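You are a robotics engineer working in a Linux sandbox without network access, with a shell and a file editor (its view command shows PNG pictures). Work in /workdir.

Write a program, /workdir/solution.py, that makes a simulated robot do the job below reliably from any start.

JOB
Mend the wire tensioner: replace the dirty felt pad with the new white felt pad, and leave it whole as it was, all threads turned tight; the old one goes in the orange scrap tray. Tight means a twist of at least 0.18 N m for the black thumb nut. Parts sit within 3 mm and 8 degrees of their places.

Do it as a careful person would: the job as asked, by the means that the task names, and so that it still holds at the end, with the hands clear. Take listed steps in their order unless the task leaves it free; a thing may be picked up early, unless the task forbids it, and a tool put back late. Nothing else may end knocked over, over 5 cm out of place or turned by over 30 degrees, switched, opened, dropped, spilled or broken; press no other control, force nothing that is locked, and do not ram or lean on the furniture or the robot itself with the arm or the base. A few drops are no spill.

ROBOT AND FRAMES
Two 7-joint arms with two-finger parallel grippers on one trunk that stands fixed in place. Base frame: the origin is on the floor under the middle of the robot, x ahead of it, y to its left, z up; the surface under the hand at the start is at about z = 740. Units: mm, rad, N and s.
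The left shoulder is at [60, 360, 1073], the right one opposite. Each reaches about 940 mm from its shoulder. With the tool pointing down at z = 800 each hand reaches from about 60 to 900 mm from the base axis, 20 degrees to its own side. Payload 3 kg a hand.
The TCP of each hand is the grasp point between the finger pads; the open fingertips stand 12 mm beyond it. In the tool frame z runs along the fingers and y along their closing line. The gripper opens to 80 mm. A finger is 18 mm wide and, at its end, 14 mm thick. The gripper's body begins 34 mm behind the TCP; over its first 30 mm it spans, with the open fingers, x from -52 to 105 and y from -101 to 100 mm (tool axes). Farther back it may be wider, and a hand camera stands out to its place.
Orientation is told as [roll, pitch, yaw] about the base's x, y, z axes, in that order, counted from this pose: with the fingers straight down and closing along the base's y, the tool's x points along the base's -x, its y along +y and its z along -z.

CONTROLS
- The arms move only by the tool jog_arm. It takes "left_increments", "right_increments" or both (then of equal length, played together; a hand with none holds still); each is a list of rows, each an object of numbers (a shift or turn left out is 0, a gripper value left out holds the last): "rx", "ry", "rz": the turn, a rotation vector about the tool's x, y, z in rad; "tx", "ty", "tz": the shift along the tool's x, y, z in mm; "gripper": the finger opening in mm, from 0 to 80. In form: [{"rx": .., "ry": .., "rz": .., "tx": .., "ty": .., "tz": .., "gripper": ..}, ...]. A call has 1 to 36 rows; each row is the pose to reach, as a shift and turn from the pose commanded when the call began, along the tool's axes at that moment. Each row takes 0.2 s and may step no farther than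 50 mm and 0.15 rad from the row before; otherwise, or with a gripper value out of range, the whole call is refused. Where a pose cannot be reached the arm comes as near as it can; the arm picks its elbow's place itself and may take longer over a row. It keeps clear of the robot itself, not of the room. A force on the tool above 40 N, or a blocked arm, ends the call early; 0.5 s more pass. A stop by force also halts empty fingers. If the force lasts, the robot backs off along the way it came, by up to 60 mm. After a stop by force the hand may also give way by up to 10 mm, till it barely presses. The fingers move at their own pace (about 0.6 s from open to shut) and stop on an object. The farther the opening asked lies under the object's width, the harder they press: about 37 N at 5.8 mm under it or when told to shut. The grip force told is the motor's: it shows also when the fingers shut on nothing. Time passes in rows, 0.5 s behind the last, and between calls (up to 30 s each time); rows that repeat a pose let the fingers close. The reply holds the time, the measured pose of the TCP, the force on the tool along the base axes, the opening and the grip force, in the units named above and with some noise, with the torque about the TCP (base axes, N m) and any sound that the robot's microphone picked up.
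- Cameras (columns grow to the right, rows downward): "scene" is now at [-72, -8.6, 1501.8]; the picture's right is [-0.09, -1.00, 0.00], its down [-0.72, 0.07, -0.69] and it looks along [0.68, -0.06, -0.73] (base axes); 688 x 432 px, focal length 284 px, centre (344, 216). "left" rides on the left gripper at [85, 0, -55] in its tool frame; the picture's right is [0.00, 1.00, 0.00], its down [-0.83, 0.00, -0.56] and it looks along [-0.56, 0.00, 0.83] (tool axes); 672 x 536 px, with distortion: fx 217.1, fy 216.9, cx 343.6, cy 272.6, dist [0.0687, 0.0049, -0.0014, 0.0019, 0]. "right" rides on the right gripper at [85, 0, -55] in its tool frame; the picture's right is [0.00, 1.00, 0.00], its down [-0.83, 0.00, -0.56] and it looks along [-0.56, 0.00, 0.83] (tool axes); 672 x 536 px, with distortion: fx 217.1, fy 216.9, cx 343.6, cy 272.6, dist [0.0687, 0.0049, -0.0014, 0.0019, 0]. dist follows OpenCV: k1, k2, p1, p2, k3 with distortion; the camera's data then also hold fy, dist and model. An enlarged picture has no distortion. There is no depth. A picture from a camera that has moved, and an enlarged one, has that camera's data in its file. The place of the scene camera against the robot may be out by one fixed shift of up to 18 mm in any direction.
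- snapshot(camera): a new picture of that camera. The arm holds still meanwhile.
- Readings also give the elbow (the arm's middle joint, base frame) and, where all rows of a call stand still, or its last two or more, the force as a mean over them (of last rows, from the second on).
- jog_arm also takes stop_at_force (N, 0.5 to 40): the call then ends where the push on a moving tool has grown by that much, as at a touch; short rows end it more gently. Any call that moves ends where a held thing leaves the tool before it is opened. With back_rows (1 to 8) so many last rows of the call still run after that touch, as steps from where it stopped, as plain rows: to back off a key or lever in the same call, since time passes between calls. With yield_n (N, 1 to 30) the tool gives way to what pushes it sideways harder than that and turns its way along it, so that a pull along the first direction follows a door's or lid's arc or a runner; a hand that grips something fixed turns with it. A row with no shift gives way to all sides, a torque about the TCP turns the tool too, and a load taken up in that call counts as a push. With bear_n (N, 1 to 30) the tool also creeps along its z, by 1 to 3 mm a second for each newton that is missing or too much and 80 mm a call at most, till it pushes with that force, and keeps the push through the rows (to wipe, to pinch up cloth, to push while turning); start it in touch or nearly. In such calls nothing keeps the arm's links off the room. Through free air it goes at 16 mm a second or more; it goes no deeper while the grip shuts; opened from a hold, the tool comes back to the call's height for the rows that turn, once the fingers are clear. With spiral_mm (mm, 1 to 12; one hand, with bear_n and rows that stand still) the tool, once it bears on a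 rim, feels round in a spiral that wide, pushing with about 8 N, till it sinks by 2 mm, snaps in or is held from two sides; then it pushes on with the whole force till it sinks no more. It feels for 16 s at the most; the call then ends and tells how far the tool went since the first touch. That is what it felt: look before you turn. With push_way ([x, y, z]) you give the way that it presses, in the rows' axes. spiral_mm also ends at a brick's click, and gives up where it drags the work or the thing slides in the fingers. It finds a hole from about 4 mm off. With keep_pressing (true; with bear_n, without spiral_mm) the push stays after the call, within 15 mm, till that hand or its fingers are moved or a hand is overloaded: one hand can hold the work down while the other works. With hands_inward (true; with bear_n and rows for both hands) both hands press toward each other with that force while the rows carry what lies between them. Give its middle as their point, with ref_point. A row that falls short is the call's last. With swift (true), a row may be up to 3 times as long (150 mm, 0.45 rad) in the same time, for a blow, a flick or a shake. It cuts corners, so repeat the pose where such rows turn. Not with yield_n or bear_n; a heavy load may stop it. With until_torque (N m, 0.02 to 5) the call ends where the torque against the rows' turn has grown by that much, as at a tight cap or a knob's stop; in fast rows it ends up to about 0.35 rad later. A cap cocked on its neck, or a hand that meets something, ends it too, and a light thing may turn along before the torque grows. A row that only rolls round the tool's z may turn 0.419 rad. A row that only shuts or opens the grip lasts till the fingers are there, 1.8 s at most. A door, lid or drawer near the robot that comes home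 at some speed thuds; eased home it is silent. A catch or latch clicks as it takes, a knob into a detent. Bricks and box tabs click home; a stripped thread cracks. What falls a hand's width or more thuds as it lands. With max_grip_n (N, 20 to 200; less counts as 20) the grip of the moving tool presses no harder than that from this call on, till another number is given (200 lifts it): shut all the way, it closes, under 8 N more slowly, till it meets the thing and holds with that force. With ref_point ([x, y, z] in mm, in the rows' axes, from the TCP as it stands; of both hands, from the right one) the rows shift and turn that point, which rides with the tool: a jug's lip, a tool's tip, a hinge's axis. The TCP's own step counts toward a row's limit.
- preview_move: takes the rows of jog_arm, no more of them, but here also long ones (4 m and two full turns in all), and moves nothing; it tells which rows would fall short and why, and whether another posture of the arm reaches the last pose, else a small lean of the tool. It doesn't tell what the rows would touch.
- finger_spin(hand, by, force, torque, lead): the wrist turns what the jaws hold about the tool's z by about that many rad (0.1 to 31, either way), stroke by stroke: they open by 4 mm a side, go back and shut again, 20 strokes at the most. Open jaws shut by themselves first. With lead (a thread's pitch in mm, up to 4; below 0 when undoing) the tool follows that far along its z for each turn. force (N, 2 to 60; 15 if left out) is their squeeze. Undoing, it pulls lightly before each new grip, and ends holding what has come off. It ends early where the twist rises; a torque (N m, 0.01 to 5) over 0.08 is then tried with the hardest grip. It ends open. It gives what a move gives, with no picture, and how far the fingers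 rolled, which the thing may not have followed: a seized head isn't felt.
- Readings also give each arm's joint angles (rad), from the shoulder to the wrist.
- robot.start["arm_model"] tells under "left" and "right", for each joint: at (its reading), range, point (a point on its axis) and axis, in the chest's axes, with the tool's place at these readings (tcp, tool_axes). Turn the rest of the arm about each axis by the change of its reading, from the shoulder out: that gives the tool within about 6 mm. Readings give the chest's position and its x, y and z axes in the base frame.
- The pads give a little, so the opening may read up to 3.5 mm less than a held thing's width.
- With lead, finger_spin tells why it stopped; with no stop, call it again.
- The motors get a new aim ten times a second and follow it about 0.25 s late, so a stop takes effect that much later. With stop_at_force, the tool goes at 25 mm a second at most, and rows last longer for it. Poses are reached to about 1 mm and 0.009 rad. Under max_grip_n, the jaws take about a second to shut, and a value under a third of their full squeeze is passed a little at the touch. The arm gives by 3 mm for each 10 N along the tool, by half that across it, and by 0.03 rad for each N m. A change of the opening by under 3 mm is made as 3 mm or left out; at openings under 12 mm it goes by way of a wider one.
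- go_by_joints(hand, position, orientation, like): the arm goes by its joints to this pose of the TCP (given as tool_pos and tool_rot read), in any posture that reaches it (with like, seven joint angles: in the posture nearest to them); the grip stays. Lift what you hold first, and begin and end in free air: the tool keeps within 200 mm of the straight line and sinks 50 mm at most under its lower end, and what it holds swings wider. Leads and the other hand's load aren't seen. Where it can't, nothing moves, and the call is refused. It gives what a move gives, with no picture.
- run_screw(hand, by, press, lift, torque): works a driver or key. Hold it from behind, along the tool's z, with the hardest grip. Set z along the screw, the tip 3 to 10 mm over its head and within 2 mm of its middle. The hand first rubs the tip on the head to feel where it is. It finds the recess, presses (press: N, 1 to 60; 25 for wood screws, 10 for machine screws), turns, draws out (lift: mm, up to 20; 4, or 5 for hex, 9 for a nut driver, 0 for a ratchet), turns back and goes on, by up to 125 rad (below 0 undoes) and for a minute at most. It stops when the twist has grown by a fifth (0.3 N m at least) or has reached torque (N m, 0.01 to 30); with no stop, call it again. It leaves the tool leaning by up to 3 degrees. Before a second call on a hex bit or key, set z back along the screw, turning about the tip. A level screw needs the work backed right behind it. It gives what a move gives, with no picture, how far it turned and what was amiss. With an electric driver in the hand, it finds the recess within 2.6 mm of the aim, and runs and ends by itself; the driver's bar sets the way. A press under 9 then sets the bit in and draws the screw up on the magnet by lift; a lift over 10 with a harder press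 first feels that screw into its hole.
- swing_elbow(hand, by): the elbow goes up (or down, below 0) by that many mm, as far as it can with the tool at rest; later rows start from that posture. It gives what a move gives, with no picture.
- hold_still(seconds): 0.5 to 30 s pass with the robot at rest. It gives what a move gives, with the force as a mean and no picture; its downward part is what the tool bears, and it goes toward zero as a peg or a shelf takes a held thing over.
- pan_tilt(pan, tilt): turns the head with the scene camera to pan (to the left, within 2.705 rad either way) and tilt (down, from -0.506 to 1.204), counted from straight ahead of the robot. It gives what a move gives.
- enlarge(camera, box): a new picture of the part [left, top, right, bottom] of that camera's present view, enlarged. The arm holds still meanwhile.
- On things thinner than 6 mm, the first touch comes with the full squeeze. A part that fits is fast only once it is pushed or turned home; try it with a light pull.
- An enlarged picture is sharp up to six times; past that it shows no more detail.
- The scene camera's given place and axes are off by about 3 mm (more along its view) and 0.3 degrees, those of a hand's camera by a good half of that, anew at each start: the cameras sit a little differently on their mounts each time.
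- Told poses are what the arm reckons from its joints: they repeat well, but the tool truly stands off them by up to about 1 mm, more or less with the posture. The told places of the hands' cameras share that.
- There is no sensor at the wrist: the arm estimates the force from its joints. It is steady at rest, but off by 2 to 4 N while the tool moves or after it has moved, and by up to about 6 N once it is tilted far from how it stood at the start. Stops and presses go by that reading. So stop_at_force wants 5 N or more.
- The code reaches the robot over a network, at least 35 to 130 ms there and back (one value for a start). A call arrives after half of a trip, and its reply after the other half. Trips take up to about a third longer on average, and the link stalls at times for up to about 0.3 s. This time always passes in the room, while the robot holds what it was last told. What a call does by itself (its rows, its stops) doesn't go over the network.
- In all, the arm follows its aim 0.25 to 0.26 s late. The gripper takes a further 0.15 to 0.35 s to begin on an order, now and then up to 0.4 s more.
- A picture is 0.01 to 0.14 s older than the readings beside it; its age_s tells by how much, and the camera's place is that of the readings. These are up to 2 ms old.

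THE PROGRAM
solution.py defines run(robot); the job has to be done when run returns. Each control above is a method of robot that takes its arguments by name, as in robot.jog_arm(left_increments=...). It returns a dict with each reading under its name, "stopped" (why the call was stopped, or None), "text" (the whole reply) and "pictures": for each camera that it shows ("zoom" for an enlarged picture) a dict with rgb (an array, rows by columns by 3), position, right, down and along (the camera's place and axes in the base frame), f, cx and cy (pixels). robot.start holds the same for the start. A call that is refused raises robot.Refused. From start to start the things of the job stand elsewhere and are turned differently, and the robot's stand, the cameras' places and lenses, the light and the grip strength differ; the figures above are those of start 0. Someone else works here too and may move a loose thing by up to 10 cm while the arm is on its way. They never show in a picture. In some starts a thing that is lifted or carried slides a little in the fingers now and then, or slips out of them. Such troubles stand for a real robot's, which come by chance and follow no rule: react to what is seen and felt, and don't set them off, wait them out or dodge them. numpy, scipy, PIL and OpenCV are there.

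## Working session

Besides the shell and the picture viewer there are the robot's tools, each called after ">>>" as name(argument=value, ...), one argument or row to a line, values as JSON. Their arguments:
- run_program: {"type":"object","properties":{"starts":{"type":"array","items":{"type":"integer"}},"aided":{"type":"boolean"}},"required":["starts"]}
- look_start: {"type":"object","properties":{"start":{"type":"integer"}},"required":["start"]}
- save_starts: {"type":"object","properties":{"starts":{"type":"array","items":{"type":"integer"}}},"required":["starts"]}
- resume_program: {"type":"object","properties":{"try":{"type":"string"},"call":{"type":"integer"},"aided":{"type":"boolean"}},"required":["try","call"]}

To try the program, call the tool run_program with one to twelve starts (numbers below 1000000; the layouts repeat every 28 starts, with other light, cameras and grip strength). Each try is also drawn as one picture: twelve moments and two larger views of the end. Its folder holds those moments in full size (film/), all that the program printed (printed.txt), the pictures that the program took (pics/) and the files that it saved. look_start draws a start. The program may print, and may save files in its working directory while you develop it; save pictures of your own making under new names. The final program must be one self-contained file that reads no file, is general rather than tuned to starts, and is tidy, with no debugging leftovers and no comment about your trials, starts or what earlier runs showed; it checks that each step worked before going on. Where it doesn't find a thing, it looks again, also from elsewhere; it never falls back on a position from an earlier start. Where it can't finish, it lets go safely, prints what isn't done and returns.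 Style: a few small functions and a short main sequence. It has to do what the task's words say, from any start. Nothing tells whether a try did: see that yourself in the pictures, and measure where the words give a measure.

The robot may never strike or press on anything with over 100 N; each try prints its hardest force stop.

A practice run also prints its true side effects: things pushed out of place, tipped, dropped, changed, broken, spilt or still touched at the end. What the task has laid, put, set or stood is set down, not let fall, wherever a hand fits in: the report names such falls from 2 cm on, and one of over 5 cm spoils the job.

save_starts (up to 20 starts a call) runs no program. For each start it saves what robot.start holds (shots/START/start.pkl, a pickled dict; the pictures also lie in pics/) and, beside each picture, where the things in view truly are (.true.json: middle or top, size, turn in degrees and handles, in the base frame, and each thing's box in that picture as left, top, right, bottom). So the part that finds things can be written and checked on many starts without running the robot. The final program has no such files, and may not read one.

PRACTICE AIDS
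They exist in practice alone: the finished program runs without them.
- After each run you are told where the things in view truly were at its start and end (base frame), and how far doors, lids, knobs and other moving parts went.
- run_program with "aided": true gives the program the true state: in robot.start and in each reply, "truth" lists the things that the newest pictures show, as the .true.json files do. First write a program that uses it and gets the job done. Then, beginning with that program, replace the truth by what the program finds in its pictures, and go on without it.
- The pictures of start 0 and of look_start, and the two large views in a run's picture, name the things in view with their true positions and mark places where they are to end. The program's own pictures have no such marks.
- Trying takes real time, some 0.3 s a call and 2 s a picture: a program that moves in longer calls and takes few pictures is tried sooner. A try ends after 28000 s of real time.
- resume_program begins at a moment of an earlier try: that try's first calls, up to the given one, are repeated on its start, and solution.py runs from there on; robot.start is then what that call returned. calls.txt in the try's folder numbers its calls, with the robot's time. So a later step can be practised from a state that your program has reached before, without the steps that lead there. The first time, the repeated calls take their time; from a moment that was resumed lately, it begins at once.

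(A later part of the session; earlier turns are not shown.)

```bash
        raise Trouble(f"the fingers met something beside the {part.name}")
    solids = [cylinder(POST, seat_of(POST, bench.post))] * (part in bench.stack)
    view = hand.zoom(pose.foot + UP * part.height / 2, part.radius + 8)
    pose = measure_part([view], part, pose, (2, 2, 0.3), solids=solids)
    if pose is None:
        raise Trouble(f"the {part.name} is not between the fingers")
    if np.linalg.norm((pose.foot - hand.pos)[:2]) > 0.8:
        hand.align(pose.foot + UP * height, yaw)
    hand.grip(part)
    hand.carry(pose)


def unscrew(hand):
    """Turn the held nut till it comes off the post."""
    hand.held = None
    for _ in range(5):
        if "come off" in hand.spin(-20.0, force=30):
            hand.held = NUT
            hand.carry(Pose(hand.pos - UP * (GRIP_HEIGHT + 1), UP))
            return
    raise Trouble("the thumb nut does not come off")


def fetch(bench, hand, part, pose):
    """Pick up the part that the hand hovers over, from the bench or off the post."""
    on_post = part in bench.stack
    screwed = on_post and part is NUT
    take_hold(bench, hand, part, pose, GRIP_HEIGHT - 2 * screwed)
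    if screwed:
        unscrew(hand)
    if on_post:
        bench.stack.remove(part)
        bench.places[part] = pose
        hand.go(flat(*hand.aim[:2], bench.post[2] + POST_TIP + GRIP_HEIGHT + 8), step=4.0)
    hand.rise()


def set_down(bench, hand, spot, yaw):
    """Stand the held part on a spot, by feel, and let go."""
    part = hand.held
    hand.travel(spot + UP * (GRIP_HEIGHT + 12), yaw)
    hand.lower(spot[2] + FINGERTIP - 4, 1.5, 5.0)
    if hand.pos[2] > spot[2] + GRIP_HEIGHT + 9:
        raise Trouble(f"something lies where the {part.name} is to go")
    bench.places[part] = Pose(flat(*hand.carried().foot[:2], spot[2]), UP)
    hand.open(2 * part.radius + 10)
    hand.rise(hand.pos[2] + 25)


def take_off(bench, hand, part):
    """Take the uppermost part off the post and stand it on the bench."""
    spot = bench.free_spot(hand, part)
    fetch(bench, hand, part, bench.find(hand, part))
    set_down(bench, hand, spot, 0.0)
    if not bench.find_at(hand, part, bench.places[part]):
        raise Trouble(f"the {part.name} does not stand where it was put")


def scrap(bench, hand, part):
    """Take the uppermost part off the post and lay it in the scrap tray."""
    fetch(bench, hand, part, bench.find(hand, part))
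    middle, _ = bench.locate_tray(hand)
    spot = middle + UP * TRAY_FLOOR
    set_down(bench, hand, spot, bench.yaw_at(hand, spot, part, part))
    if not bench.find_at(hand, part, bench.places[part]):
        raise Trouble(f"the {part.name} does not lie in the tray")


def slide_on(bench, hand, depth):
    """Lower the held part over the post till its foot is that high over the bench."""
    part = hand.held
    bench.locate_post(hand)
    if hand.carried().axis[2] < np.cos(np.radians(5)):
        raise Trouble(f"the {part.name} has tilted in the fingers")
    offset = hand.pos - hand.carried().foot
    hand.align(bench.post + UP * (POST_TIP + 3) + offset, hand.yaw)
    home = bench.post[2] + depth + offset[2]
    if hand.lower(max(home, bench.post[2] + POST_TIP - 5 + offset[2]) - 1, 1.0, 5.0):
        hand.lower(home - 4, 2.0)
    if hand.pos[2] > home + 1.2:
        hand.rebase(hand.jog([{}] * 3, bear_n=8, spiral_mm=3))
        hand.check_hold()
    if hand.pos[2] > home + 4:
        raise Trouble(f"the {part.name} does not go over the post")
    bench.places[part] = hand.carried()


def put_on(bench, hand, part):
    """Fetch a part and lay it on its seat on the post."""
    pose = bench.find(hand, part)
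    if part not in bench.stack:
        fetch(bench, hand, part, pose)
        slide_on(bench, hand, part.seat)
        hand.open(opening_for(part))
        pose = bench.find_on_post(hand, part)
    if pose is None or pose.foot[2] > bench.post[2] + part.seat + 1.5:
        raise Trouble(f"the {part.name} is not on its seat")


def screw_on(bench, hand, part):
    """Fetch the nut, run it down the post and turn it tight."""
    pose = bench.find(hand, part)
    if part in bench.stack:
        take_hold(bench, hand, part, pose, GRIP_HEIGHT - 2)
    else:
        fetch(bench, hand, part, pose)
        slide_on(bench, hand, POST_TIP - 2.3)
    hand.held = None
    for _ in range(4):
        if "twist" in hand.spin(20.0, force=25, torque=0.12):
            break
    hand.open(opening_for(part))
    pose = bench.find_on_post(hand, part)
    if pose is None or pose.foot[2] > bench.post[2] + part.seat + 1.0:
        raise Trouble("the thumb nut is not down on the bush")
    take_hold(bench, hand, part, pose, GRIP_HEIGHT - 4)
    hand.held = None
    if not any("twist" in hand.spin(1.5, force=60, torque=TIGHT * factor) for factor in (1.45, 1.25, 1.1)):
        raise Trouble("the thumb nut is not tight")


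def recover(bench, hand):
    """After a failed step: note where a lost part may be, and stand a held one on the bench."""
    if hand.held:
        hand.rise()
        set_down(bench, hand, bench.free_spot(hand, hand.held), 0.0)
    hand.open(max(hand.gap, 44))
    hand.rise()


def attempt(step, bench, hand, part):
    """Carry a step out, starting it afresh when it goes wrong."""
    for tries in range(TRIES):
        try:
            if tries:
                recover(bench, hand)
            return step(bench, hand, part)
        except (Trouble, hand.robot.Refused) as trouble:
            print(f"{step.__name__}, {part.name}: {trouble}")
    raise Trouble(f"{step.__name__} failed for the {part.name}")


def get_ready(bench, hand, part):
    """Calibrate the hand's camera and find the tensioner with it."""
    for _ in bench.survey(hand):
        hand.calibrate()
        break
    bench.locate_post(hand)


def run(robot):
    bench, left, right = Bench(), Hand(robot, "left"), Hand(robot, "right")
    steps = [(get_ready, left, POST), (take_off, left, NUT), (take_off, left, BUSH), (take_off, left, BRASS_DISC),
             (get_ready, right, POST), (scrap, right, OLD_PAD),
             (put_on, left, NEW_PAD), (put_on, left, BRASS_DISC), (put_on, left, BUSH), (screw_on, left, NUT)]
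    busy = right
    for step, hand, part in steps:
        if hand is not busy:
            busy.rest()
        busy = hand
        attempt(step, bench, hand, part)
    busy.rest()
    print("Done.")
E
python3 - <<'E'
s=open('/workdir/core.py').read()
s=s.replace('''    def check_hold(self):''','''    def carry(self, pose):
        """Remember the held part's pose, in the tool frame."""
        self.grasp = Pose((pose.foot - self.pos) @ self.axes, pose.axis @ self.axes)

    def carried(self):
        return Pose(self.pos + self.axes @ self.grasp.foot, self.axes @ self.grasp.axis)

    def check_hold(self):''')
open('/workdir/core.py','w').write(s)
E
cat > dev.py <<'E'


# ---------------------------------------------------------------- development logging
import pickle as _pk, sys as _sys, re as _re, traceback as _tb
_LOG = []
_N = [0]
class _Spy:
    def __init__(s, r):
        s._r = r; s.start = r.start; s.Refused = r.Refused
    def __getattr__(s, name):
        f = getattr(s._r, name)
        def call(**k):
            _N[0] += 1
            rep = f(**k)
            side = k.get('hand') or k.get('camera') or ('left' if 'left_increments' in k else 'right')
            extra = [l for l in rep['text'].split('\n') if not _re.match(r'(right_|left_|chest|head|time_s|left joints|right joints|stopped|[\d.]+ times)', l)]
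            opts = {a: b for a, b in k.items() if not a.endswith('increments') and a not in ('hand', 'camera', 'box')}
            fr = _sys._getframe(1); names = []
            while fr and fr.f_code.co_name not in ('run', '_core_run', 'attempt'):
                if fr.f_code.co_name not in ('jog', 'move', '<genexpr>'): names.append(fr.f_code.co_name)
                fr = fr.f_back
            print(f"  #{_N[0]} {rep['time_s']} {name[:4]} {'<'.join(names[:4])} {side[0]} {rep[side+'_tool_pos']} y{rep[side+'_tool_rot'][2]} gap {rep[side+'_finger_gap']} g{rep[side+'_grip_force']} {opts or ''} {('STOP ' + _re.sub(r'stopped in row|the commanded.*', '', rep['stopped'])[:70]) if rep['stopped'] else ''} {extra or ''}")
            if rep.get('pictures'):
                _LOG.append(dict(n=_N[0], side=side, who=names, pic=next(iter(rep['pictures'].values())), pos=rep[side+'_tool_pos'], rot=rep[side+'_tool_rot'], gap=rep[side+'_finger_gap'], truth=rep.get('truth')))
            return rep
        return call
def _truth(name):
    for t in (_LOG[-1]['truth'] or []) if _LOG else []:
        if t['name'] == name and 'centre' in t: return f"TRUE {t['centre']} tilt {t['tilt']} z{t['foot_top_z']}"
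    return ''
_fit, _mp, _mpost, _view = fit_edges, measure_part, measure_post, Hand.view
_SH = [0]
def fit_edges(*a, **k):
    pose, share = _fit(*a, **k); _SH[0] = (pose, share); return pose, share
def measure_part(views, part, guess, *a, **k):
    r = _mp(views, part, guess, *a, **k); pose, share = _SH[0]
    print(f"     part {part.name} {'ok' if r else 'NO'} {np.round(pose.foot,2)} d{np.round(pose.foot-guess.foot,2)} tilt {np.degrees(np.arccos(np.clip(pose.axis[2],-1,1))):.1f} share {share:.2f} col {colour_share(views[-1],part,pose):.2f}", _truth(part.name))
    if _LOG: _LOG[-1].setdefault('fits', []).append((part.name, pose.foot, pose.axis, share, bool(r)))
    return r
def measure_post(view, stack, guess, *a, **k):
    r = _mpost(view, stack, guess, *a, **k); pose, share = _SH[0]
    print(f"     post n{len(stack)} {'ok' if r is not None else 'NO'} {np.round(pose.foot,2)} d{np.round(pose.foot-guess,2)} share {share:.2f}", _truth('pink wear disc'))
    if _LOG: _LOG[-1].setdefault('fits', []).append(('post', pose.foot, [p.name for p in stack], share, r is not None))
    return r
def _view2(self, picture):
    if _LOG: _LOG[-1].update(mount=self.mount, bench=self.bench_colour, held=self.held and self.held.name)
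    return _view(self, picture)
Hand.view = _view2
_core_run = run
def run(robot):
    try:
        _core_run(_Spy(robot))
    except Exception:
        _tb.print_exc(file=_sys.stdout)
    for d in _LOG:
        d['pic'] = dict(d['pic'], rgb=cv2.imencode('.jpg', np.ascontiguousarray(d['pic']['rgb']), [cv2.IMWRITE_JPEG_QUALITY, 97, cv2.IMWRITE_JPEG_SAMPLING_FACTOR, cv2.IMWRITE_JPEG_SAMPLING_FACTOR_444])[1])
    _pk.dump(_LOG, open('log.pkl', 'wb'))
E
cat core.py dev.py > solution.py; python3 - <<'E'
import pickle,json,sys
sys.path.insert(0,'/workdir')
from core import *
for s in (0,3,8,12):
  for d in pickle.load(open(f'/workdir/runs/011_start{s}/data.pkl','rb')):
    if d['tag']=='survey':
        v=View(d['pic'],d['pic']['position'],[])
        T={t['name']:t for t in d['truth'] if 'centre' in t}
        p=find_post(v); tr=find_rectangle(v,'orange',TRAY_SIZE,18); b=find_rectangle(v,'teal',BOARD_SIZE,6)
        f=lambda r,n: None if r is None else (np.round(r[0]-T[n]['centre'],1)[:2].tolist(),round(np.degrees(r[1])-T[n]['yaw']))
        print(s,f(p,'black thumb nut'),f(tr,'orange scrap tray'),f(b,'spares board'),[np.round(x[:2]).tolist() for x in blobs_like(v,NEW_PAD)],T['white felt pad']['centre'])
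E
```

```text
0 ([-0.9, 0.5], 360) None ([-3.4, -2.3], 180) [[644.0, 262.0], [358.0, -40.0], [398.0, 0.0], [354.0, -2.0]] [641.0, 258.0, 750.0]
0 ([0.5, -2.6], 360) ([1.0, -2.5], 180) ([-1.9, -3.1], 180) [[646.0, 264.0], [360.0, 64.0], [354.0, -22.0]] [641.0, 258.0, 750.0]
3 None None ([-2.7, 1.6], 180) [[672.0, 306.0], [368.0, -118.0], [362.0, -50.0], [358.0, 10.0]] [667.0, 297.0, 750.0]
3 None ([-0.9, 0.3], 180) ([-5.0, 0.0], 181) [[674.0, 308.0], [356.0, -52.0], [352.0, -114.0], [352.0, 20.0]] [667.0, 297.0, 750.0]
8 ([-2.2, -2.6], 359) None ([-4.1, -2.9], 90) [[628.0, 178.0], [372.0, -172.0], [444.0, 0.0], [430.0, -202.0]] [625.0, 178.0, 750.0]
8 ([1.2, 2.4], 360) ([0.3, 4.8], 181) ([-0.5, 2.5], 180) [[630.0, 188.0], [354.0, -100.0], [382.0, 4.0], [358.0, -48.0]] [625.0, 178.0, 750.0]
12 None None ([3.0, -0.1], 269) [[598.0, 176.0], [362.0, -98.0], [432.0, -16.0], [386.0, 160.0]] [590.0, 173.0, 750.0]
12 ([-1.7, -3.0], 360) ([0.7, -0.9], 180) ([-1.4, 0.9], 180) [[594.0, 182.0], [712.0, -60.0], [356.0, -92.0], [394.0, 186.0]] [590.0, 173.0, 750.0]
```

```bash
cd /workdir; ls; wc core.py dev.py; cat core.py
```

```text
base.py
core.py
dev.py
exp1.py
exp2.py
exp3.py
exp4.py
exp5.py
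exp6.py
exp7.py
exp8.py
exp9.py
mont.py
pics
runs
shots
solution.py
start0
summ.py
t1.py
t2.py
t3.py
t4.py
t5.py
vis.py
  891  5052 41499 core.py
   57   361  3553 dev.py
  948  5413 45052 total
"""Mend the wire tensioner: strip its post, scrap the dirty felt pad, fit the new one and rebuild the stack.

Lengths are in mm and angles in rad; places are in the robot's base frame.
"""
from collections import namedtuple

import cv2
import numpy as np
from scipy.spatial.transform import Rotation

# ---------------------------------------------------------------- the things of the job

# A round part: `hub` is the height of a narrow collar under its rim, `seat` its level over the bench when fitted.
Part = namedtuple("Part", "name radius height hub chamfer seat colour soft")
WEAR_DISC = Part("pink wear disc", 17, 8.0, 0, 0.6, 26.0, "pink", False)
OLD_PAD = Part("dirty felt pad", 19, 8.7, 0, 0.6, 34.0, "dirty", True)
NEW_PAD = Part("white felt pad", 19, 8.7, 0, 0.6, 34.0, "white", True)
BRASS_DISC = Part("brass pressure disc", 17, 9.0, 0, 0.6, 42.7, "brass", False)
BUSH = Part("red spring bush", 10, 14.0, 0, 0.6, 51.7, "red", False)
NUT = Part("black thumb nut", 13, 14.0, 4, 0.8, 65.7, "black", False)
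POST = Part("post", 3, 49.0, 0, 1.3, 26.0, None, False)
POST_TIP = POST.seat + POST.height
PITCH = 1.0
TIGHT = 0.18

BENCH = 740.0
PLATE_SIZE, PLATE_HEIGHT = (200, 90), 12
TRAY_SIZE, TRAY_HEIGHT, TRAY_FLOOR = (130, 110), 22, 4
BOARD_SIZE, BOARD_HEIGHT = (140, 140), 6
# Along and across the plate from the post: its middle, and (x, y, radius, height) of what stands on it.
PLATE_MIDDLE = np.array([40.0, 0.0])
AXLE_CAPS = [(68, 16, 8, 55), (112, -18, 8, 55)]
FITTINGS = AXLE_CAPS + [(68, 16, 21, 40), (112, -18, 15, 40), (-52, 10, 9, 50)]

# Ranges of log(red / green), log(blue / green) and log(green), each against the bench's colour.
COLOURS = {
    "bench": ((-0.08, 0.08), (-0.10, 0.10), (-0.40, 0.30)),
    "yellow": ((0.04, 0.32), (-4.0, -0.40), (-0.9, 0.7)),
    "orange": ((0.48, 1.00), (-2.0, -0.35), (-1.4, 0.3)),
    "teal": ((-0.90, -0.30), (0.10, 0.36), (-1.0, 0.1)),
    "blue": ((-1.50, -0.10), (0.38, 2.0), (-2.0, 0.1)),
    "white": ((-0.09, 0.05), (-0.05, 0.16), (0.08, 1.0)),
    "dirty": ((-0.10, 0.12), (-0.15, 0.20), (-1.5, -0.40)),
    "black": ((-0.20, 0.12), (-0.12, 0.35), (-2.5, -0.55)),
    "brass": ((0.08, 0.60), (-2.5, -0.25), (-1.0, 0.9)),
    "red": ((0.55, 2.00), (-0.33, 0.35), (-2.2, -0.1)),
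}

# ---------------------------------------------------------------- the hands

UP = np.array([0.0, 0.0, 1.0])
FINGERTIP = 12.0
CAMERA_MOUNT = np.array([85.0, 0.0, -55.0])
# Edges of a finger's black pad in the tool frame, with y counted from its gripping face.
PAD_EDGES = [((9, 2.5, 9.72), (9, 7, 9.72)), ((9, 9.1, 8), (9, 9.1, -4.5)),
             ((7.5, 7.73, -5.6), (-8, 7.73, -5.6)), ((-9, 1, -4.93), (-9, 6.5, -4.93))]
GRIP_HEIGHT = FINGERTIP + 2.0
CARRY_HEIGHT = BENCH + 110
TRIES = 6

Pose = namedtuple("Pose", "foot axis")


class Trouble(Exception):
    """A step did not work out."""


# ---------------------------------------------------------------- pictures

def flat(x, y, z=0.0):
    return np.array([x, y, z], float)


def turned(yaw):
    return Rotation.from_rotvec(yaw * UP).as_matrix()


def sample(image, pixels):
    """Bilinear lookup at a two-dimensional array of pixel positions."""
    return cv2.remap(image, pixels.astype(np.float32), None, cv2.INTER_LINEAR, borderMode=cv2.BORDER_REPLICATE)


class View:
    """A hand camera's picture, with the camera's place and the solids of the hand that block its sight."""

    def __init__(self, picture, origin, solids, bench_colour=None):
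        self.rgb = np.asarray(picture["rgb"], np.float32)
        self.origin, self.solids = origin, solids
        self.axes = np.array([picture["right"], picture["down"], picture["along"]], float)
        self.focal = np.array([picture["f"], picture.get("fy", picture["f"])])
        self.centre = np.array([picture["cx"], picture["cy"]]) - 0.5
        self.dist = picture.get("dist")
        self.soft = cv2.GaussianBlur(np.sqrt(self.rgb), (0, 0), 1.0)
        self.bench_colour = bench_colour
        if bench_colour is None:
            self.bench_colour = np.median(self.rgb[:len(self.rgb) // 2].reshape(-1, 3), 0)

    def project(self, points):
        seen = (np.asarray(points, float) - self.origin) @ self.axes.T
        xy = np.clip(seen[..., :2] / np.maximum(seen[..., 2:], 1e-3), -5, 5)
        if self.dist is not None:
            k1, k2, p1, p2, k3 = self.dist
            x, y = np.moveaxis(xy, -1, 0)
            r2 = x * x + y * y
            gain = 1 + r2 * (k1 + r2 * (k2 + r2 * k3))
            xy = np.stack([x * gain + 2 * p1 * x * y + p2 * (r2 + 2 * x * x),
                           y * gain + p1 * (r2 + 2 * y * y) + 2 * p2 * x * y], -1)
        return xy * self.focal + self.centre

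    def scale(self, points):
        """Pixels per mm at these points."""
        return self.focal[0] / np.median((points - self.origin) @ self.axes[2])

    def shows(self, pixels, margin=4):
        return np.all((pixels >= margin) & (pixels < np.array(self.rgb.shape[1::-1]) - margin), -1)

    def normals(self, points, tangents):
        """Unit vectors across the pictured edges."""
        along = self.project(points + 0.1 * tangents) - self.project(points)
        return along[:, ::-1] * [1, -1] / np.maximum(np.linalg.norm(along, axis=1, keepdims=True), 1e-9)

    def has_colour(self, points, colour):
        """Which of a two-dimensional array of points are pictured in that colour."""
        pixels = self.project(points)
        red, green, blue = np.moveaxis(np.log((sample(self.rgb, pixels) + 4) / (self.bench_colour + 4)), -1, 0)
        inside = self.shows(pixels, 1)
        for value, (low, high) in zip((red - green, blue - green, green), COLOURS[colour]):
            inside &= (value > low) & (value < high)
        return inside


# ---------------------------------------------------------------- finding things by colour, seen from above

CELL = 2.0
MAP = np.moveaxis(np.mgrid[240:960:CELL, -560:560:CELL, 0:1], 0, -1)[:, :, 0]
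HAND_ROW = 325


def colour_map(view, colour, height):
    """Where on a level over the bench a wide picture shows that colour, clear of the hand itself."""
    points = MAP + UP * (BENCH + height)
    return view.has_colour(points, colour) & (view.project(points)[..., 1] < HAND_ROW)


def find_rectangle(view, colour, size, height):
    """The middle and the direction of the long side of a coloured rectangle, or None."""
    mask = cv2.morphologyEx(colour_map(view, colour, height).astype(np.uint8), cv2.MORPH_OPEN, np.ones((3, 3)))
    best, least = None, 16.0
    for contour in cv2.findContours(mask, cv2.RETR_EXTERNAL, cv2.CHAIN_APPROX_NONE)[0]:
        points = MAP[contour[:, 0, 1], contour[:, 0, 0], :2].astype(np.float32)
        middle, sides, degrees = cv2.minAreaRect(points)
        misfit = np.abs(np.sort(sides)[::-1] - size).max()
        if misfit < least and cv2.contourArea(points) > 0.55 * np.prod(size):
            best, least = (flat(*middle, BENCH), np.radians(degrees + 90 * (sides[0] < sides[1]))), misfit
    return best


def find_post(view):
    """The foot of the post at bench level and the plate's direction from there to the pulleys, or None."""
    plate = find_rectangle(view, "yellow", PLATE_SIZE, PLATE_HEIGHT - 2)
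    if plate is None:
        return None
    around = grid(np.eye(3), (6, 6, 0), 2.0)
    options = []
    for heading in (plate[1], plate[1] + np.pi):
        post = plate[0] - turned(heading) @ flat(*PLATE_MIDDLE)
        caps = post + np.array([(x, y, top - 4) for x, y, _, top in AXLE_CAPS]) @ turned(heading).T
        options.append((view.has_colour(caps[:, None] + around, "blue").mean(), heading, post))
    share, heading, post = max(options, key=lambda option: option[0])
    return (post, heading) if share > 0.15 else None


def disc_kernel(radius):
    ticks = np.arange(-np.ceil(radius / CELL), np.ceil(radius / CELL) + 1) * CELL
    return (np.hypot(*np.meshgrid(ticks, ticks)) <= radius).astype(np.float32)


def blobs_like(view, part, most=4):
    """Places at bench level where a wide picture shows a patch of the part's colour and size, the best first."""
    mask = colour_map(view, part.colour, 4 + part.height / 2).astype(np.float32)
    kernels = [disc_kernel(r) for r in (0.85 * part.radius, part.radius + 6, part.radius + 12)]
    core, near, far = (cv2.filter2D(mask, -1, kernel) for kernel in kernels)
    score = core / kernels[0].sum() - (far - near) / (kernels[2].sum() - kernels[1].sum())
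    score = cv2.GaussianBlur(score, (0, 0), 1.5)
    places = []
    while len(places) < most and score.max() > 0.3:
        place = MAP[np.unravel_index(score.argmax(), score.shape)]
        places.append(place + UP * (BENCH + 4))
        score[np.linalg.norm(MAP - place, axis=-1) < 2 * part.radius] = 0
    return places


def free_room(view):
    """For each cell of the map, how far the bench is seen to be bare around it."""
    bare = cv2.medianBlur(colour_map(view, "bench", 0).astype(np.uint8), 5)
    return cv2.distanceTransform(bare, cv2.DIST_L2, 5) * CELL


# ---------------------------------------------------------------- measuring things by their edges

def grid(axes, reaches, step=0.7):
    """Offsets that fill a box with the given axes (rows) and half sizes."""
    ticks = [step * np.arange(-round(reach / step), round(reach / step) + 1) for reach in reaches]
    return np.stack(np.meshgrid(*ticks), -1).reshape(-1, 3) @ axes


def cylinder(part, pose, extra_height=0.0):
    """A test for points inside a part."""
    def inside(points):
        rise = (points - pose.foot) @ pose.axis
        spread = ((points - pose.foot) ** 2).sum(-1) - rise ** 2
        return (rise > part.hub + 0.3) & (rise < part.height + extra_height + 0.4) & (spread < (part.radius + 0.4) ** 2)
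    return inside


def unblocked(points, eye, solids):
    """Which points can be seen from the eye past the solids."""
    way = (eye - points) / np.linalg.norm(eye - points, axis=1, keepdims=True)
    probes = points[:, None] + way[:, None] * np.arange(0.5, 90, 1.0)[:, None]
    free = np.ones(len(points), bool)
    for inside in solids:
        free &= ~inside(probes).any(1)
    return free


def outline(part, pose, view, solids=()):
    """The visible points of a part's silhouette, and the silhouette's direction at each."""
    axis, base, height = pose.axis, pose.foot + pose.axis * part.hub, part.height - part.hub
    above = (view.origin - base) @ axis
    front = view.origin - base - axis * above
    distance = np.linalg.norm(front)
    front, above = front / distance, above - height / 2
    side = np.cross(axis, front)
    angle = np.linspace(0, 2 * np.pi, int(4 * part.radius) + 8, endpoint=False) + 0.01
    outward = np.outer(np.cos(angle), front) + np.outer(np.sin(angle), side)
    facing = distance * np.cos(angle) - part.radius
    on_face = np.abs(facing) > abs(above)
    rise = part.chamfer * ~on_face
    points = [base + outward * (part.radius - part.chamfer * on_face)[:, None]
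              + np.outer(np.where(facing * above < 0, height - rise, rise), axis)]
    tangents = [np.cross(axis, outward)]
    if distance > part.radius:
        levels = np.arange(part.chamfer + 0.5, height - part.chamfer, 1.5)
        along = part.radius / distance
        for sign in (-1, 1):
            points.append(base + part.radius * (along * front + sign * np.sqrt(1 - along ** 2) * side)
                          + np.outer(levels, axis))
            tangents.append(np.tile(axis, (len(levels), 1)))
    points, tangents = np.vstack(points), np.vstack(tangents)
    seen = view.shows(view.project(points)) & unblocked(points, view.origin, [*solids, *view.solids])
    return points[seen], tangents[seen]


def edge_offsets(view, points, tangents, reach):
    """How far the nearest strong edge lies from each model point, across the edge and in mm, and its contrast."""
    scale, normals = view.scale(points), view.normals(points, tangents)
    steps = np.arange(-np.ceil(reach * scale) - 2, np.ceil(reach * scale) + 3)
    lines = view.project(points)[:, None] + normals[:, None] * steps[:, None]
    profile = sum(sample(view.soft, lines + k * normals[:, None, ::-1] * [1, -1]) for k in (-3, -1.5, 0, 1.5, 3)) / 5
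    slope = np.linalg.norm(profile[:, 2:] - profile[:, :-2], axis=-1)
    before, at, after, steps = slope[:, :-2], slope[:, 1:-1], slope[:, 2:], steps[2:-2]
    merit = ((at >= before) & (at > after)) * np.sqrt(at) * np.exp(-0.7 * (steps / (reach * scale)) ** 2)
    best = np.arange(len(points)), merit.argmax(1)
    finer = 0.5 * (before - after)[best] / np.minimum((before - 2 * at + after)[best], -1e-6)
    return (steps[best[1]] + np.clip(finer, -1, 1)) / scale, at[best] * (merit[best] > 0)


def best_offset(view, points, tangents, offsets):
    """The offset that lays the model's edges on the most contrast, and that contrast."""
    if len(points) < 8:
        return np.zeros(3), 0.0
    across = view.normals(points, tangents) * max(0.6 * view.scale(points), 1.5)
    pixels = view.project(points + offsets[:, None])
    contrast = np.linalg.norm(sample(view.soft, pixels + across) - sample(view.soft, pixels - across), axis=-1)
    score = np.sqrt(np.minimum(contrast, 3)).mean(1)
    return offsets[score.argmax()], score.max()


def fit_edges(views, edges, guess, spread, tilt=1e-4, offsets=None):
    """Move a pose till edges(pose, view) lie on the edges in the views.

    `spread` (mm) and `tilt` (rad) say how sure the guess is; `offsets` are tried first, in the last view.
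    Returns the pose and the share of the outline that was found."""
    pose, share = guess, 0.0
    if offsets is not None:
        pose = Pose(guess.foot + best_offset(views[-1], *edges(guess, views[-1]), offsets)[0], guess.axis)
    sureness = np.r_[np.broadcast_to(spread, 3), [tilt] * 3] ** -2.0
    for reach in (2.0, 1.5, 1.0, 0.7, 0.5, 0.5):
        slopes, misses, contrasts = [], [], []
        for view in views:
            points, tangents = edges(pose, view)
            if len(points) < 8:
                return pose, 0.0
            motions = np.array([np.broadcast_to(way, points.shape) for way in np.eye(3)]
                               + [np.cross(way, points - pose.foot) for way in np.eye(3)])
            moved = (view.project(points + 0.001 * motions) - view.project(points)) / 0.001
            slopes.append((moved * view.normals(points, tangents)).sum(-1).T / view.scale(points))
            miss, contrast = edge_offsets(view, points, tangents, reach)
            misses.append(miss)
            contrasts.append(contrast)
        slopes, misses, contrasts = np.vstack(slopes), np.concatenate(misses), np.concatenate(contrasts)
        to_guess, step = np.r_[guess.foot - pose.foot, np.cross(pose.axis, guess.axis)], np.zeros(6)
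        for _ in range(8):
< truncated lines 333-583 >
...lf.heading = self.tray = self.board = None
        self.stack = [WEAR_DISC, OLD_PAD, BRASS_DISC, BUSH, NUT]
        self.places = {}
        self.post_level = {}

    def survey(self, hand):
        """Yield wide pictures of the bench from one viewpoint after another."""
        for x, y, z in ((490, 60, 360), (600, 60, 260), (420, 60, 260), (520, 260, 300), (520, -120, 300)):
            hand.travel(flat(x, y * hand.outward, BENCH + z), 0.0)
            view = hand.look()
            if hand.bench_colour is None:
                hand.bench_colour = view.bench_colour
            self.tray = find_rectangle(view, "orange", TRAY_SIZE, TRAY_HEIGHT - 4) or self.tray
            self.board = find_rectangle(view, "teal", BOARD_SIZE, BOARD_HEIGHT) or self.board
            yield view

    def obstacles(self, spare=None):
        """Points on top of all that stands on the bench, but for the spared part or post."""
        axes = turned(self.heading)
        points = [patch(self.post + axes @ flat(*PLATE_MIDDLE), self.heading, PLATE_SIZE, PLATE_HEIGHT)]
        points += [rim(self.post + axes @ flat(x, y, height), radius) for x, y, radius, height in FITTINGS]
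        if spare is not POST:
            points += [rim(self.post + UP * (part.seat + part.height), part.radius) for part in [POST, *self.stack]]
        points += [rim(pose.foot + UP * part.height, part.radius)
                   for part, pose in self.places.items() if part is not spare]
        if self.board:
            points.append(patch(*self.board, BOARD_SIZE, BOARD_HEIGHT))
        if self.tray:
            top = patch(*self.tray, TRAY_SIZE, TRAY_HEIGHT)
            points.append(top[(np.abs((top - self.tray[0]) @ turned(self.tray[1]))[:, :2] > np.array(TRAY_SIZE) / 2 - 1).any(1)])
        return np.vstack(points)

    def yaw_at(self, hand, foot, part, spare):
        """The least turn of the hand with which it can reach a part at that place without touching anything else."""
        points = self.obstacles(spare)
        yaws = -hand.outward * np.radians(np.arange(-45, 136, 7.5))
        room = np.array([clearance(points, foot + UP * GRIP_HEIGHT, yaw, opening_for(part)) for yaw in yaws])
        return yaws[np.argmax(np.minimum(room, 10) - 0.5 * np.abs(yaws))]

    def post_yaw(self, hand):
        return self.yaw_at(hand, self.post + UP * OLD_PAD.seat, OLD_PAD, POST)

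    def view_post(self, hand, cover):
        """Hover over the post and measure its place; returns the close view, or None if it isn't there."""
        hand.travel(flat(*self.post[:2], CARRY_HEIGHT), self.post_yaw(hand))
        view = hand.zoom(self.post + UP * 62, 42)
        if hand.held:
            self.measure_grasp(hand, view)
            view.solids.append(cylinder(hand.held, hand.carried()))
        level = self.post_level.get(hand)
        post = measure_post(view, [part for part in self.stack if part is not cover],
                            flat(*self.post[:2], level or BENCH), 0.15 if level else 3.0, cover)
        if post is None:
            return None
        self.post = post
        self.post_level.setdefault(hand, post[2])
        return view

    def locate_post(self, hand, cover=None):
        """Measure the post where it was last seen, else look for it all over the bench."""
        view = self.view_post(hand, cover) if self.post is not None else None
        viewpoints = self.survey(hand)
        while view is None:
            wide = next(viewpoints, None)
            if wide is None:
                raise Trouble("the tensioner's post is not found")
            found = find_post(wide)
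            if found:
                self.post, self.heading = found
                view = self.view_post(hand, cover)
        return view

    def measure_grasp(self, hand, view):
        """Measure how the held part sits in the fingers."""
        offsets = grid(hand.axes.T, (9, 0, 9))
        pose = measure_part([view], hand.held, hand.carried(), 0.4, 0.03, offsets)
        if pose is None or np.linalg.norm(pose.foot - hand.carried().foot) > 0.8:
            pose = measure_part([view], hand.held, pose or hand.carried(), 5.0, 0.3, offsets)
        if pose is None:
            raise Trouble(f"the {hand.held.name} sits badly in the fingers")
        hand.carry(pose)

    def find_on_post(self, hand, part):
        """The part's pose if it is the uppermost on the post, else None."""
        view = self.locate_post(hand, part)
        seat = seat_of(part, self.post)
        if part is NUT:
            pose = measure_part([view], part, seat, (0.2, 0.2, 8), offsets=np.outer(np.arange(-1, 11, 0.5), UP))
        else:
            pose = measure_part([view], part, seat, (1, 1, 0.3), solids=[cylinder(POST, seat_of(POST, self.post))])
        if pose and (np.linalg.norm((pose.foot - seat.foot)[:2]) > 2 or abs(pose.foot[2] - seat.foot[2]) > 11):
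            pose = None
        self.stack = [other for other in self.stack if other is not part] + [part] * bool(pose)
        if pose:
            self.places.pop(part, None)
        return pose

    def find_at(self, hand, part, guess):
        """Hover over a place on the bench; the part's pose if it lies there, else None."""
        hand.travel(guess.foot + UP * (GRIP_HEIGHT + 45), self.yaw_at(hand, guess.foot, part, part))
        view = hand.zoom(guess.foot + UP * part.height / 2, part.radius + 16)
        pose = measure_part([view], part, guess, (8, 8, 2), offsets=grid(np.eye(3), (10, 10, 0)))
        if pose:
            self.places[part] = pose
        else:
            self.places.pop(part, None)
        return pose

    def sightings(self, hand, part, near):
        """Yield poses at which the part seems to lie: looking down on a place first, then over the whole bench."""
        def views():
            if near is not None:
                hand.travel(flat(*near[:2], BENCH + 200), 0.0)
                yield hand.look()
            yield from self.survey(hand)

        for wide in views():
            for place in blobs_like(wide, part):
                view = hand.zoom(place + UP * part.height / 2, part.radius + 25)
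                pose = measure_part([view], part, Pose(place, UP), (8, 8, 4), offsets=grid(np.eye(3), (12, 12, 0)))
                if pose:
                    yield pose
                    break

    def find(self, hand, part):
        """Where the part is now; the hand is left hovering over it."""
        last = self.places.get(part)
        pose = None
        if part in self.stack or (last and np.linalg.norm((last.foot - self.post)[:2]) < 20):
            pose = self.find_on_post(hand, part)
        elif last and last.foot[2] < BENCH + 25:
            pose = self.find_at(hand, part, last)
        sightings = self.sightings(hand, part, last and last.foot)
        while pose is None:
            guess = next(sightings, None)
            if guess is None:
                raise Trouble(f"the {part.name} is not found")
            pose = self.find_at(hand, part, guess)
        return pose

    def free_spot(self, hand, part):
        """A bare place on the bench near the post, with room for the hand all round."""
        for view in self.survey(hand):
            spots = MAP[(free_room(view) > 55) & (MAP[..., 0] > 360) & (MAP[..., 0] < 680)][::7] + UP * BENCH
            points = self.obstacles(part)
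            cost = np.linalg.norm(spots - self.post, axis=1) + 0.3 * np.linalg.norm(spots - flat(520, 200, BENCH), axis=1)
            for spot in spots[np.argsort(cost)]:
                if clearance(points, spot + UP * GRIP_HEIGHT, 0.0, 80) > 20:
                    return spot
        raise Trouble("there is no free place on the bench")

    def locate_tray(self, hand):
        """Hover over the tray and return its middle and direction."""
        viewpoints = self.survey(hand)
        while self.tray or next(viewpoints, None):
            if self.tray:
                hand.travel(self.tray[0] + flat(20, 0, 160), 0.0)
                self.tray = find_rectangle(hand.look(), "orange", TRAY_SIZE, TRAY_HEIGHT - 4)
                if self.tray:
                    return self.tray
        raise Trouble("the scrap tray is not found")


# ---------------------------------------------------------------- the steps of the job

def opening_for(part):
    return 2 * part.radius + 16


def take_hold(bench, hand, part, pose, height=GRIP_HEIGHT):
    """Lower the open fingers round the part that the hand hovers over, look once more and grip it."""
    yaw = hand.yaw
    hand.open(opening_for(part))
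    hand.align(flat(*pose.foot[:2], hand.aim[2]), yaw)
    if not hand.lower(pose.foot[2] + height, 5.0):
        raise Trouble(f"the fingers met something beside the {part.name}")
    solids = [cylinder(POST, seat_of(POST, bench.post))] * (part in bench.stack)
    view = hand.zoom(pose.foot + UP * part.height / 2, part.radius + 8)
    pose = measure_part([view], part, pose, (2, 2, 0.3), solids=solids)
    if pose is None:
        raise Trouble(f"the {part.name} is not between the fingers")
    if np.linalg.norm((pose.foot - hand.pos)[:2]) > 0.8:
        hand.align(pose.foot + UP * height, yaw)
    hand.grip(part)
    hand.carry(pose)


def unscrew(hand):
    """Turn the held nut till it comes off the post."""
    hand.held = None
    for _ in range(5):
        if "come off" in hand.spin(-20.0, force=30):
            hand.held = NUT
            hand.carry(Pose(hand.pos - UP * (GRIP_HEIGHT + 1), UP))
            return
    raise Trouble("the thumb nut does not come off")


def fetch(bench, hand, part, pose):
    """Pick up the part that the hand hovers over, from the bench or off the post."""
    on_post = part in bench.stack
    screwed = on_post and part is NUT
    take_hold(bench, hand, part, pose, GRIP_HEIGHT - 2 * screwed)
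    if screwed:
        unscrew(hand)
    if on_post:
        bench.stack.remove(part)
        bench.places[part] = pose
        hand.go(flat(*hand.aim[:2], bench.post[2] + POST_TIP + GRIP_HEIGHT + 8), step=4.0)
    hand.rise()


def set_down(bench, hand, spot, yaw):
    """Stand the held part on a spot, by feel, and let go."""
    part = hand.held
    hand.travel(spot + UP * (GRIP_HEIGHT + 12), yaw)
    hand.lower(spot[2] + FINGERTIP - 4, 1.5, 5.0)
    if hand.pos[2] > spot[2] + GRIP_HEIGHT + 9:
        raise Trouble(f"something lies where the {part.name} is to go")
    bench.places[part] = Pose(flat(*hand.carried().foot[:2], spot[2]), UP)
    hand.open(2 * part.radius + 10)
    hand.rise(hand.pos[2] + 25)


def take_off(bench, hand, part):
    """Take the uppermost part off the post and stand it on the bench."""
    spot = bench.free_spot(hand, part)
    fetch(bench, hand, part, bench.find(hand, part))
    set_down(bench, hand, spot, 0.0)
    if not bench.find_at(hand, part, bench.places[part]):
        raise Trouble(f"the {part.name} does not stand where it was put")


def scrap(bench, hand, part):
    """Take the uppermost part off the post and lay it in the scrap tray."""
    fetch(bench, hand, part, bench.find(hand, part))
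    middle, _ = bench.locate_tray(hand)
    spot = middle + UP * TRAY_FLOOR
    set_down(bench, hand, spot, bench.yaw_at(hand, spot, part, part))
    if not bench.find_at(hand, part, bench.places[part]):
        raise Trouble(f"the {part.name} does not lie in the tray")


def slide_on(bench, hand, depth):
    """Lower the held part over the post till its foot is that high over the bench."""
    part = hand.held
    bench.locate_post(hand)
    if hand.carried().axis[2] < np.cos(np.radians(5)):
        raise Trouble(f"the {part.name} has tilted in the fingers")
    offset = hand.pos - hand.carried().foot
    hand.align(bench.post + UP * (POST_TIP + 3) + offset, hand.yaw)
    home = bench.post[2] + depth + offset[2]
    if hand.lower(max(home, bench.post[2] + POST_TIP - 5 + offset[2]) - 1, 1.0, 5.0):
        hand.lower(home - 4, 2.0)
    if hand.pos[2] > home + 1.2:
        hand.rebase(hand.jog([{}] * 3, bear_n=8, spiral_mm=3))
        hand.check_hold()
    if hand.pos[2] > home + 4:
        raise Trouble(f"the {part.name} does not go over the post")
    bench.places[part] = hand.carried()


def put_on(bench, hand, part):
    """Fetch a part and lay it on its seat on the post."""
    pose = bench.find(hand, part)
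    if part not in bench.stack:
        fetch(bench, hand, part, pose)
        slide_on(bench, hand, part.seat)
        hand.open(opening_for(part))
        pose = bench.find_on_post(hand, part)
    if pose is None or pose.foot[2] > bench.post[2] + part.seat + 1.5:
        raise Trouble(f"the {part.name} is not on its seat")


def screw_on(bench, hand, part):
    """Fetch the nut, run it down the post and turn it tight."""
    pose = bench.find(hand, part)
    if part in bench.stack:
        take_hold(bench, hand, part, pose, GRIP_HEIGHT - 2)
    else:
        fetch(bench, hand, part, pose)
        slide_on(bench, hand, POST_TIP - 2.3)
    hand.held = None
    for _ in range(4):
        if "twist" in hand.spin(20.0, force=25, torque=0.12):
            break
    hand.open(opening_for(part))
    pose = bench.find_on_post(hand, part)
    if pose is None or pose.foot[2] > bench.post[2] + part.seat + 1.0:
        raise Trouble("the thumb nut is not down on the bush")
    take_hold(bench, hand, part, pose, GRIP_HEIGHT - 4)
    hand.held = None
    if not any("twist" in hand.spin(1.5, force=60, torque=TIGHT * factor) for factor in (1.45, 1.25, 1.1)):
        raise Trouble("the thumb nut is not tight")


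def recover(bench, hand):
    """After a failed step: note where a lost part may be, and stand a held one on the bench."""
    if hand.held:
        hand.rise()
        set_down(bench, hand, bench.free_spot(hand, hand.held), 0.0)
    hand.open(max(hand.gap, 44))
    hand.rise()


def attempt(step, bench, hand, part):
    """Carry a step out, starting it afresh when it goes wrong."""
    for tries in range(TRIES):
        try:
            if tries:
                recover(bench, hand)
            return step(bench, hand, part)
        except (Trouble, hand.robot.Refused) as trouble:
            print(f"{step.__name__}, {part.name}: {trouble}")
    raise Trouble(f"{step.__name__} failed for the {part.name}")


def get_ready(bench, hand, part):
    """Calibrate the hand's camera and find the tensioner with it."""
    for _ in bench.survey(hand):
        hand.calibrate()
        break
    bench.locate_post(hand)


def run(robot):
    bench, left, right = Bench(), Hand(robot, "left"), Hand(robot, "right")
    steps = [(get_ready, left, POST), (take_off, left, NUT), (take_off, left, BUSH), (take_off, left, BRASS_DISC),
             (get_ready, right, POST), (scrap, right, OLD_PAD),
             (put_on, left, NEW_PAD), (put_on, left, BRASS_DISC), (put_on, left, BUSH), (screw_on, left, NUT)]
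    busy = right
    for step, hand, part in steps:
        if hand is not busy:
            busy.rest()
        busy = hand
        attempt(step, bench, hand, part)
    busy.rest()
    print("Done.")
```

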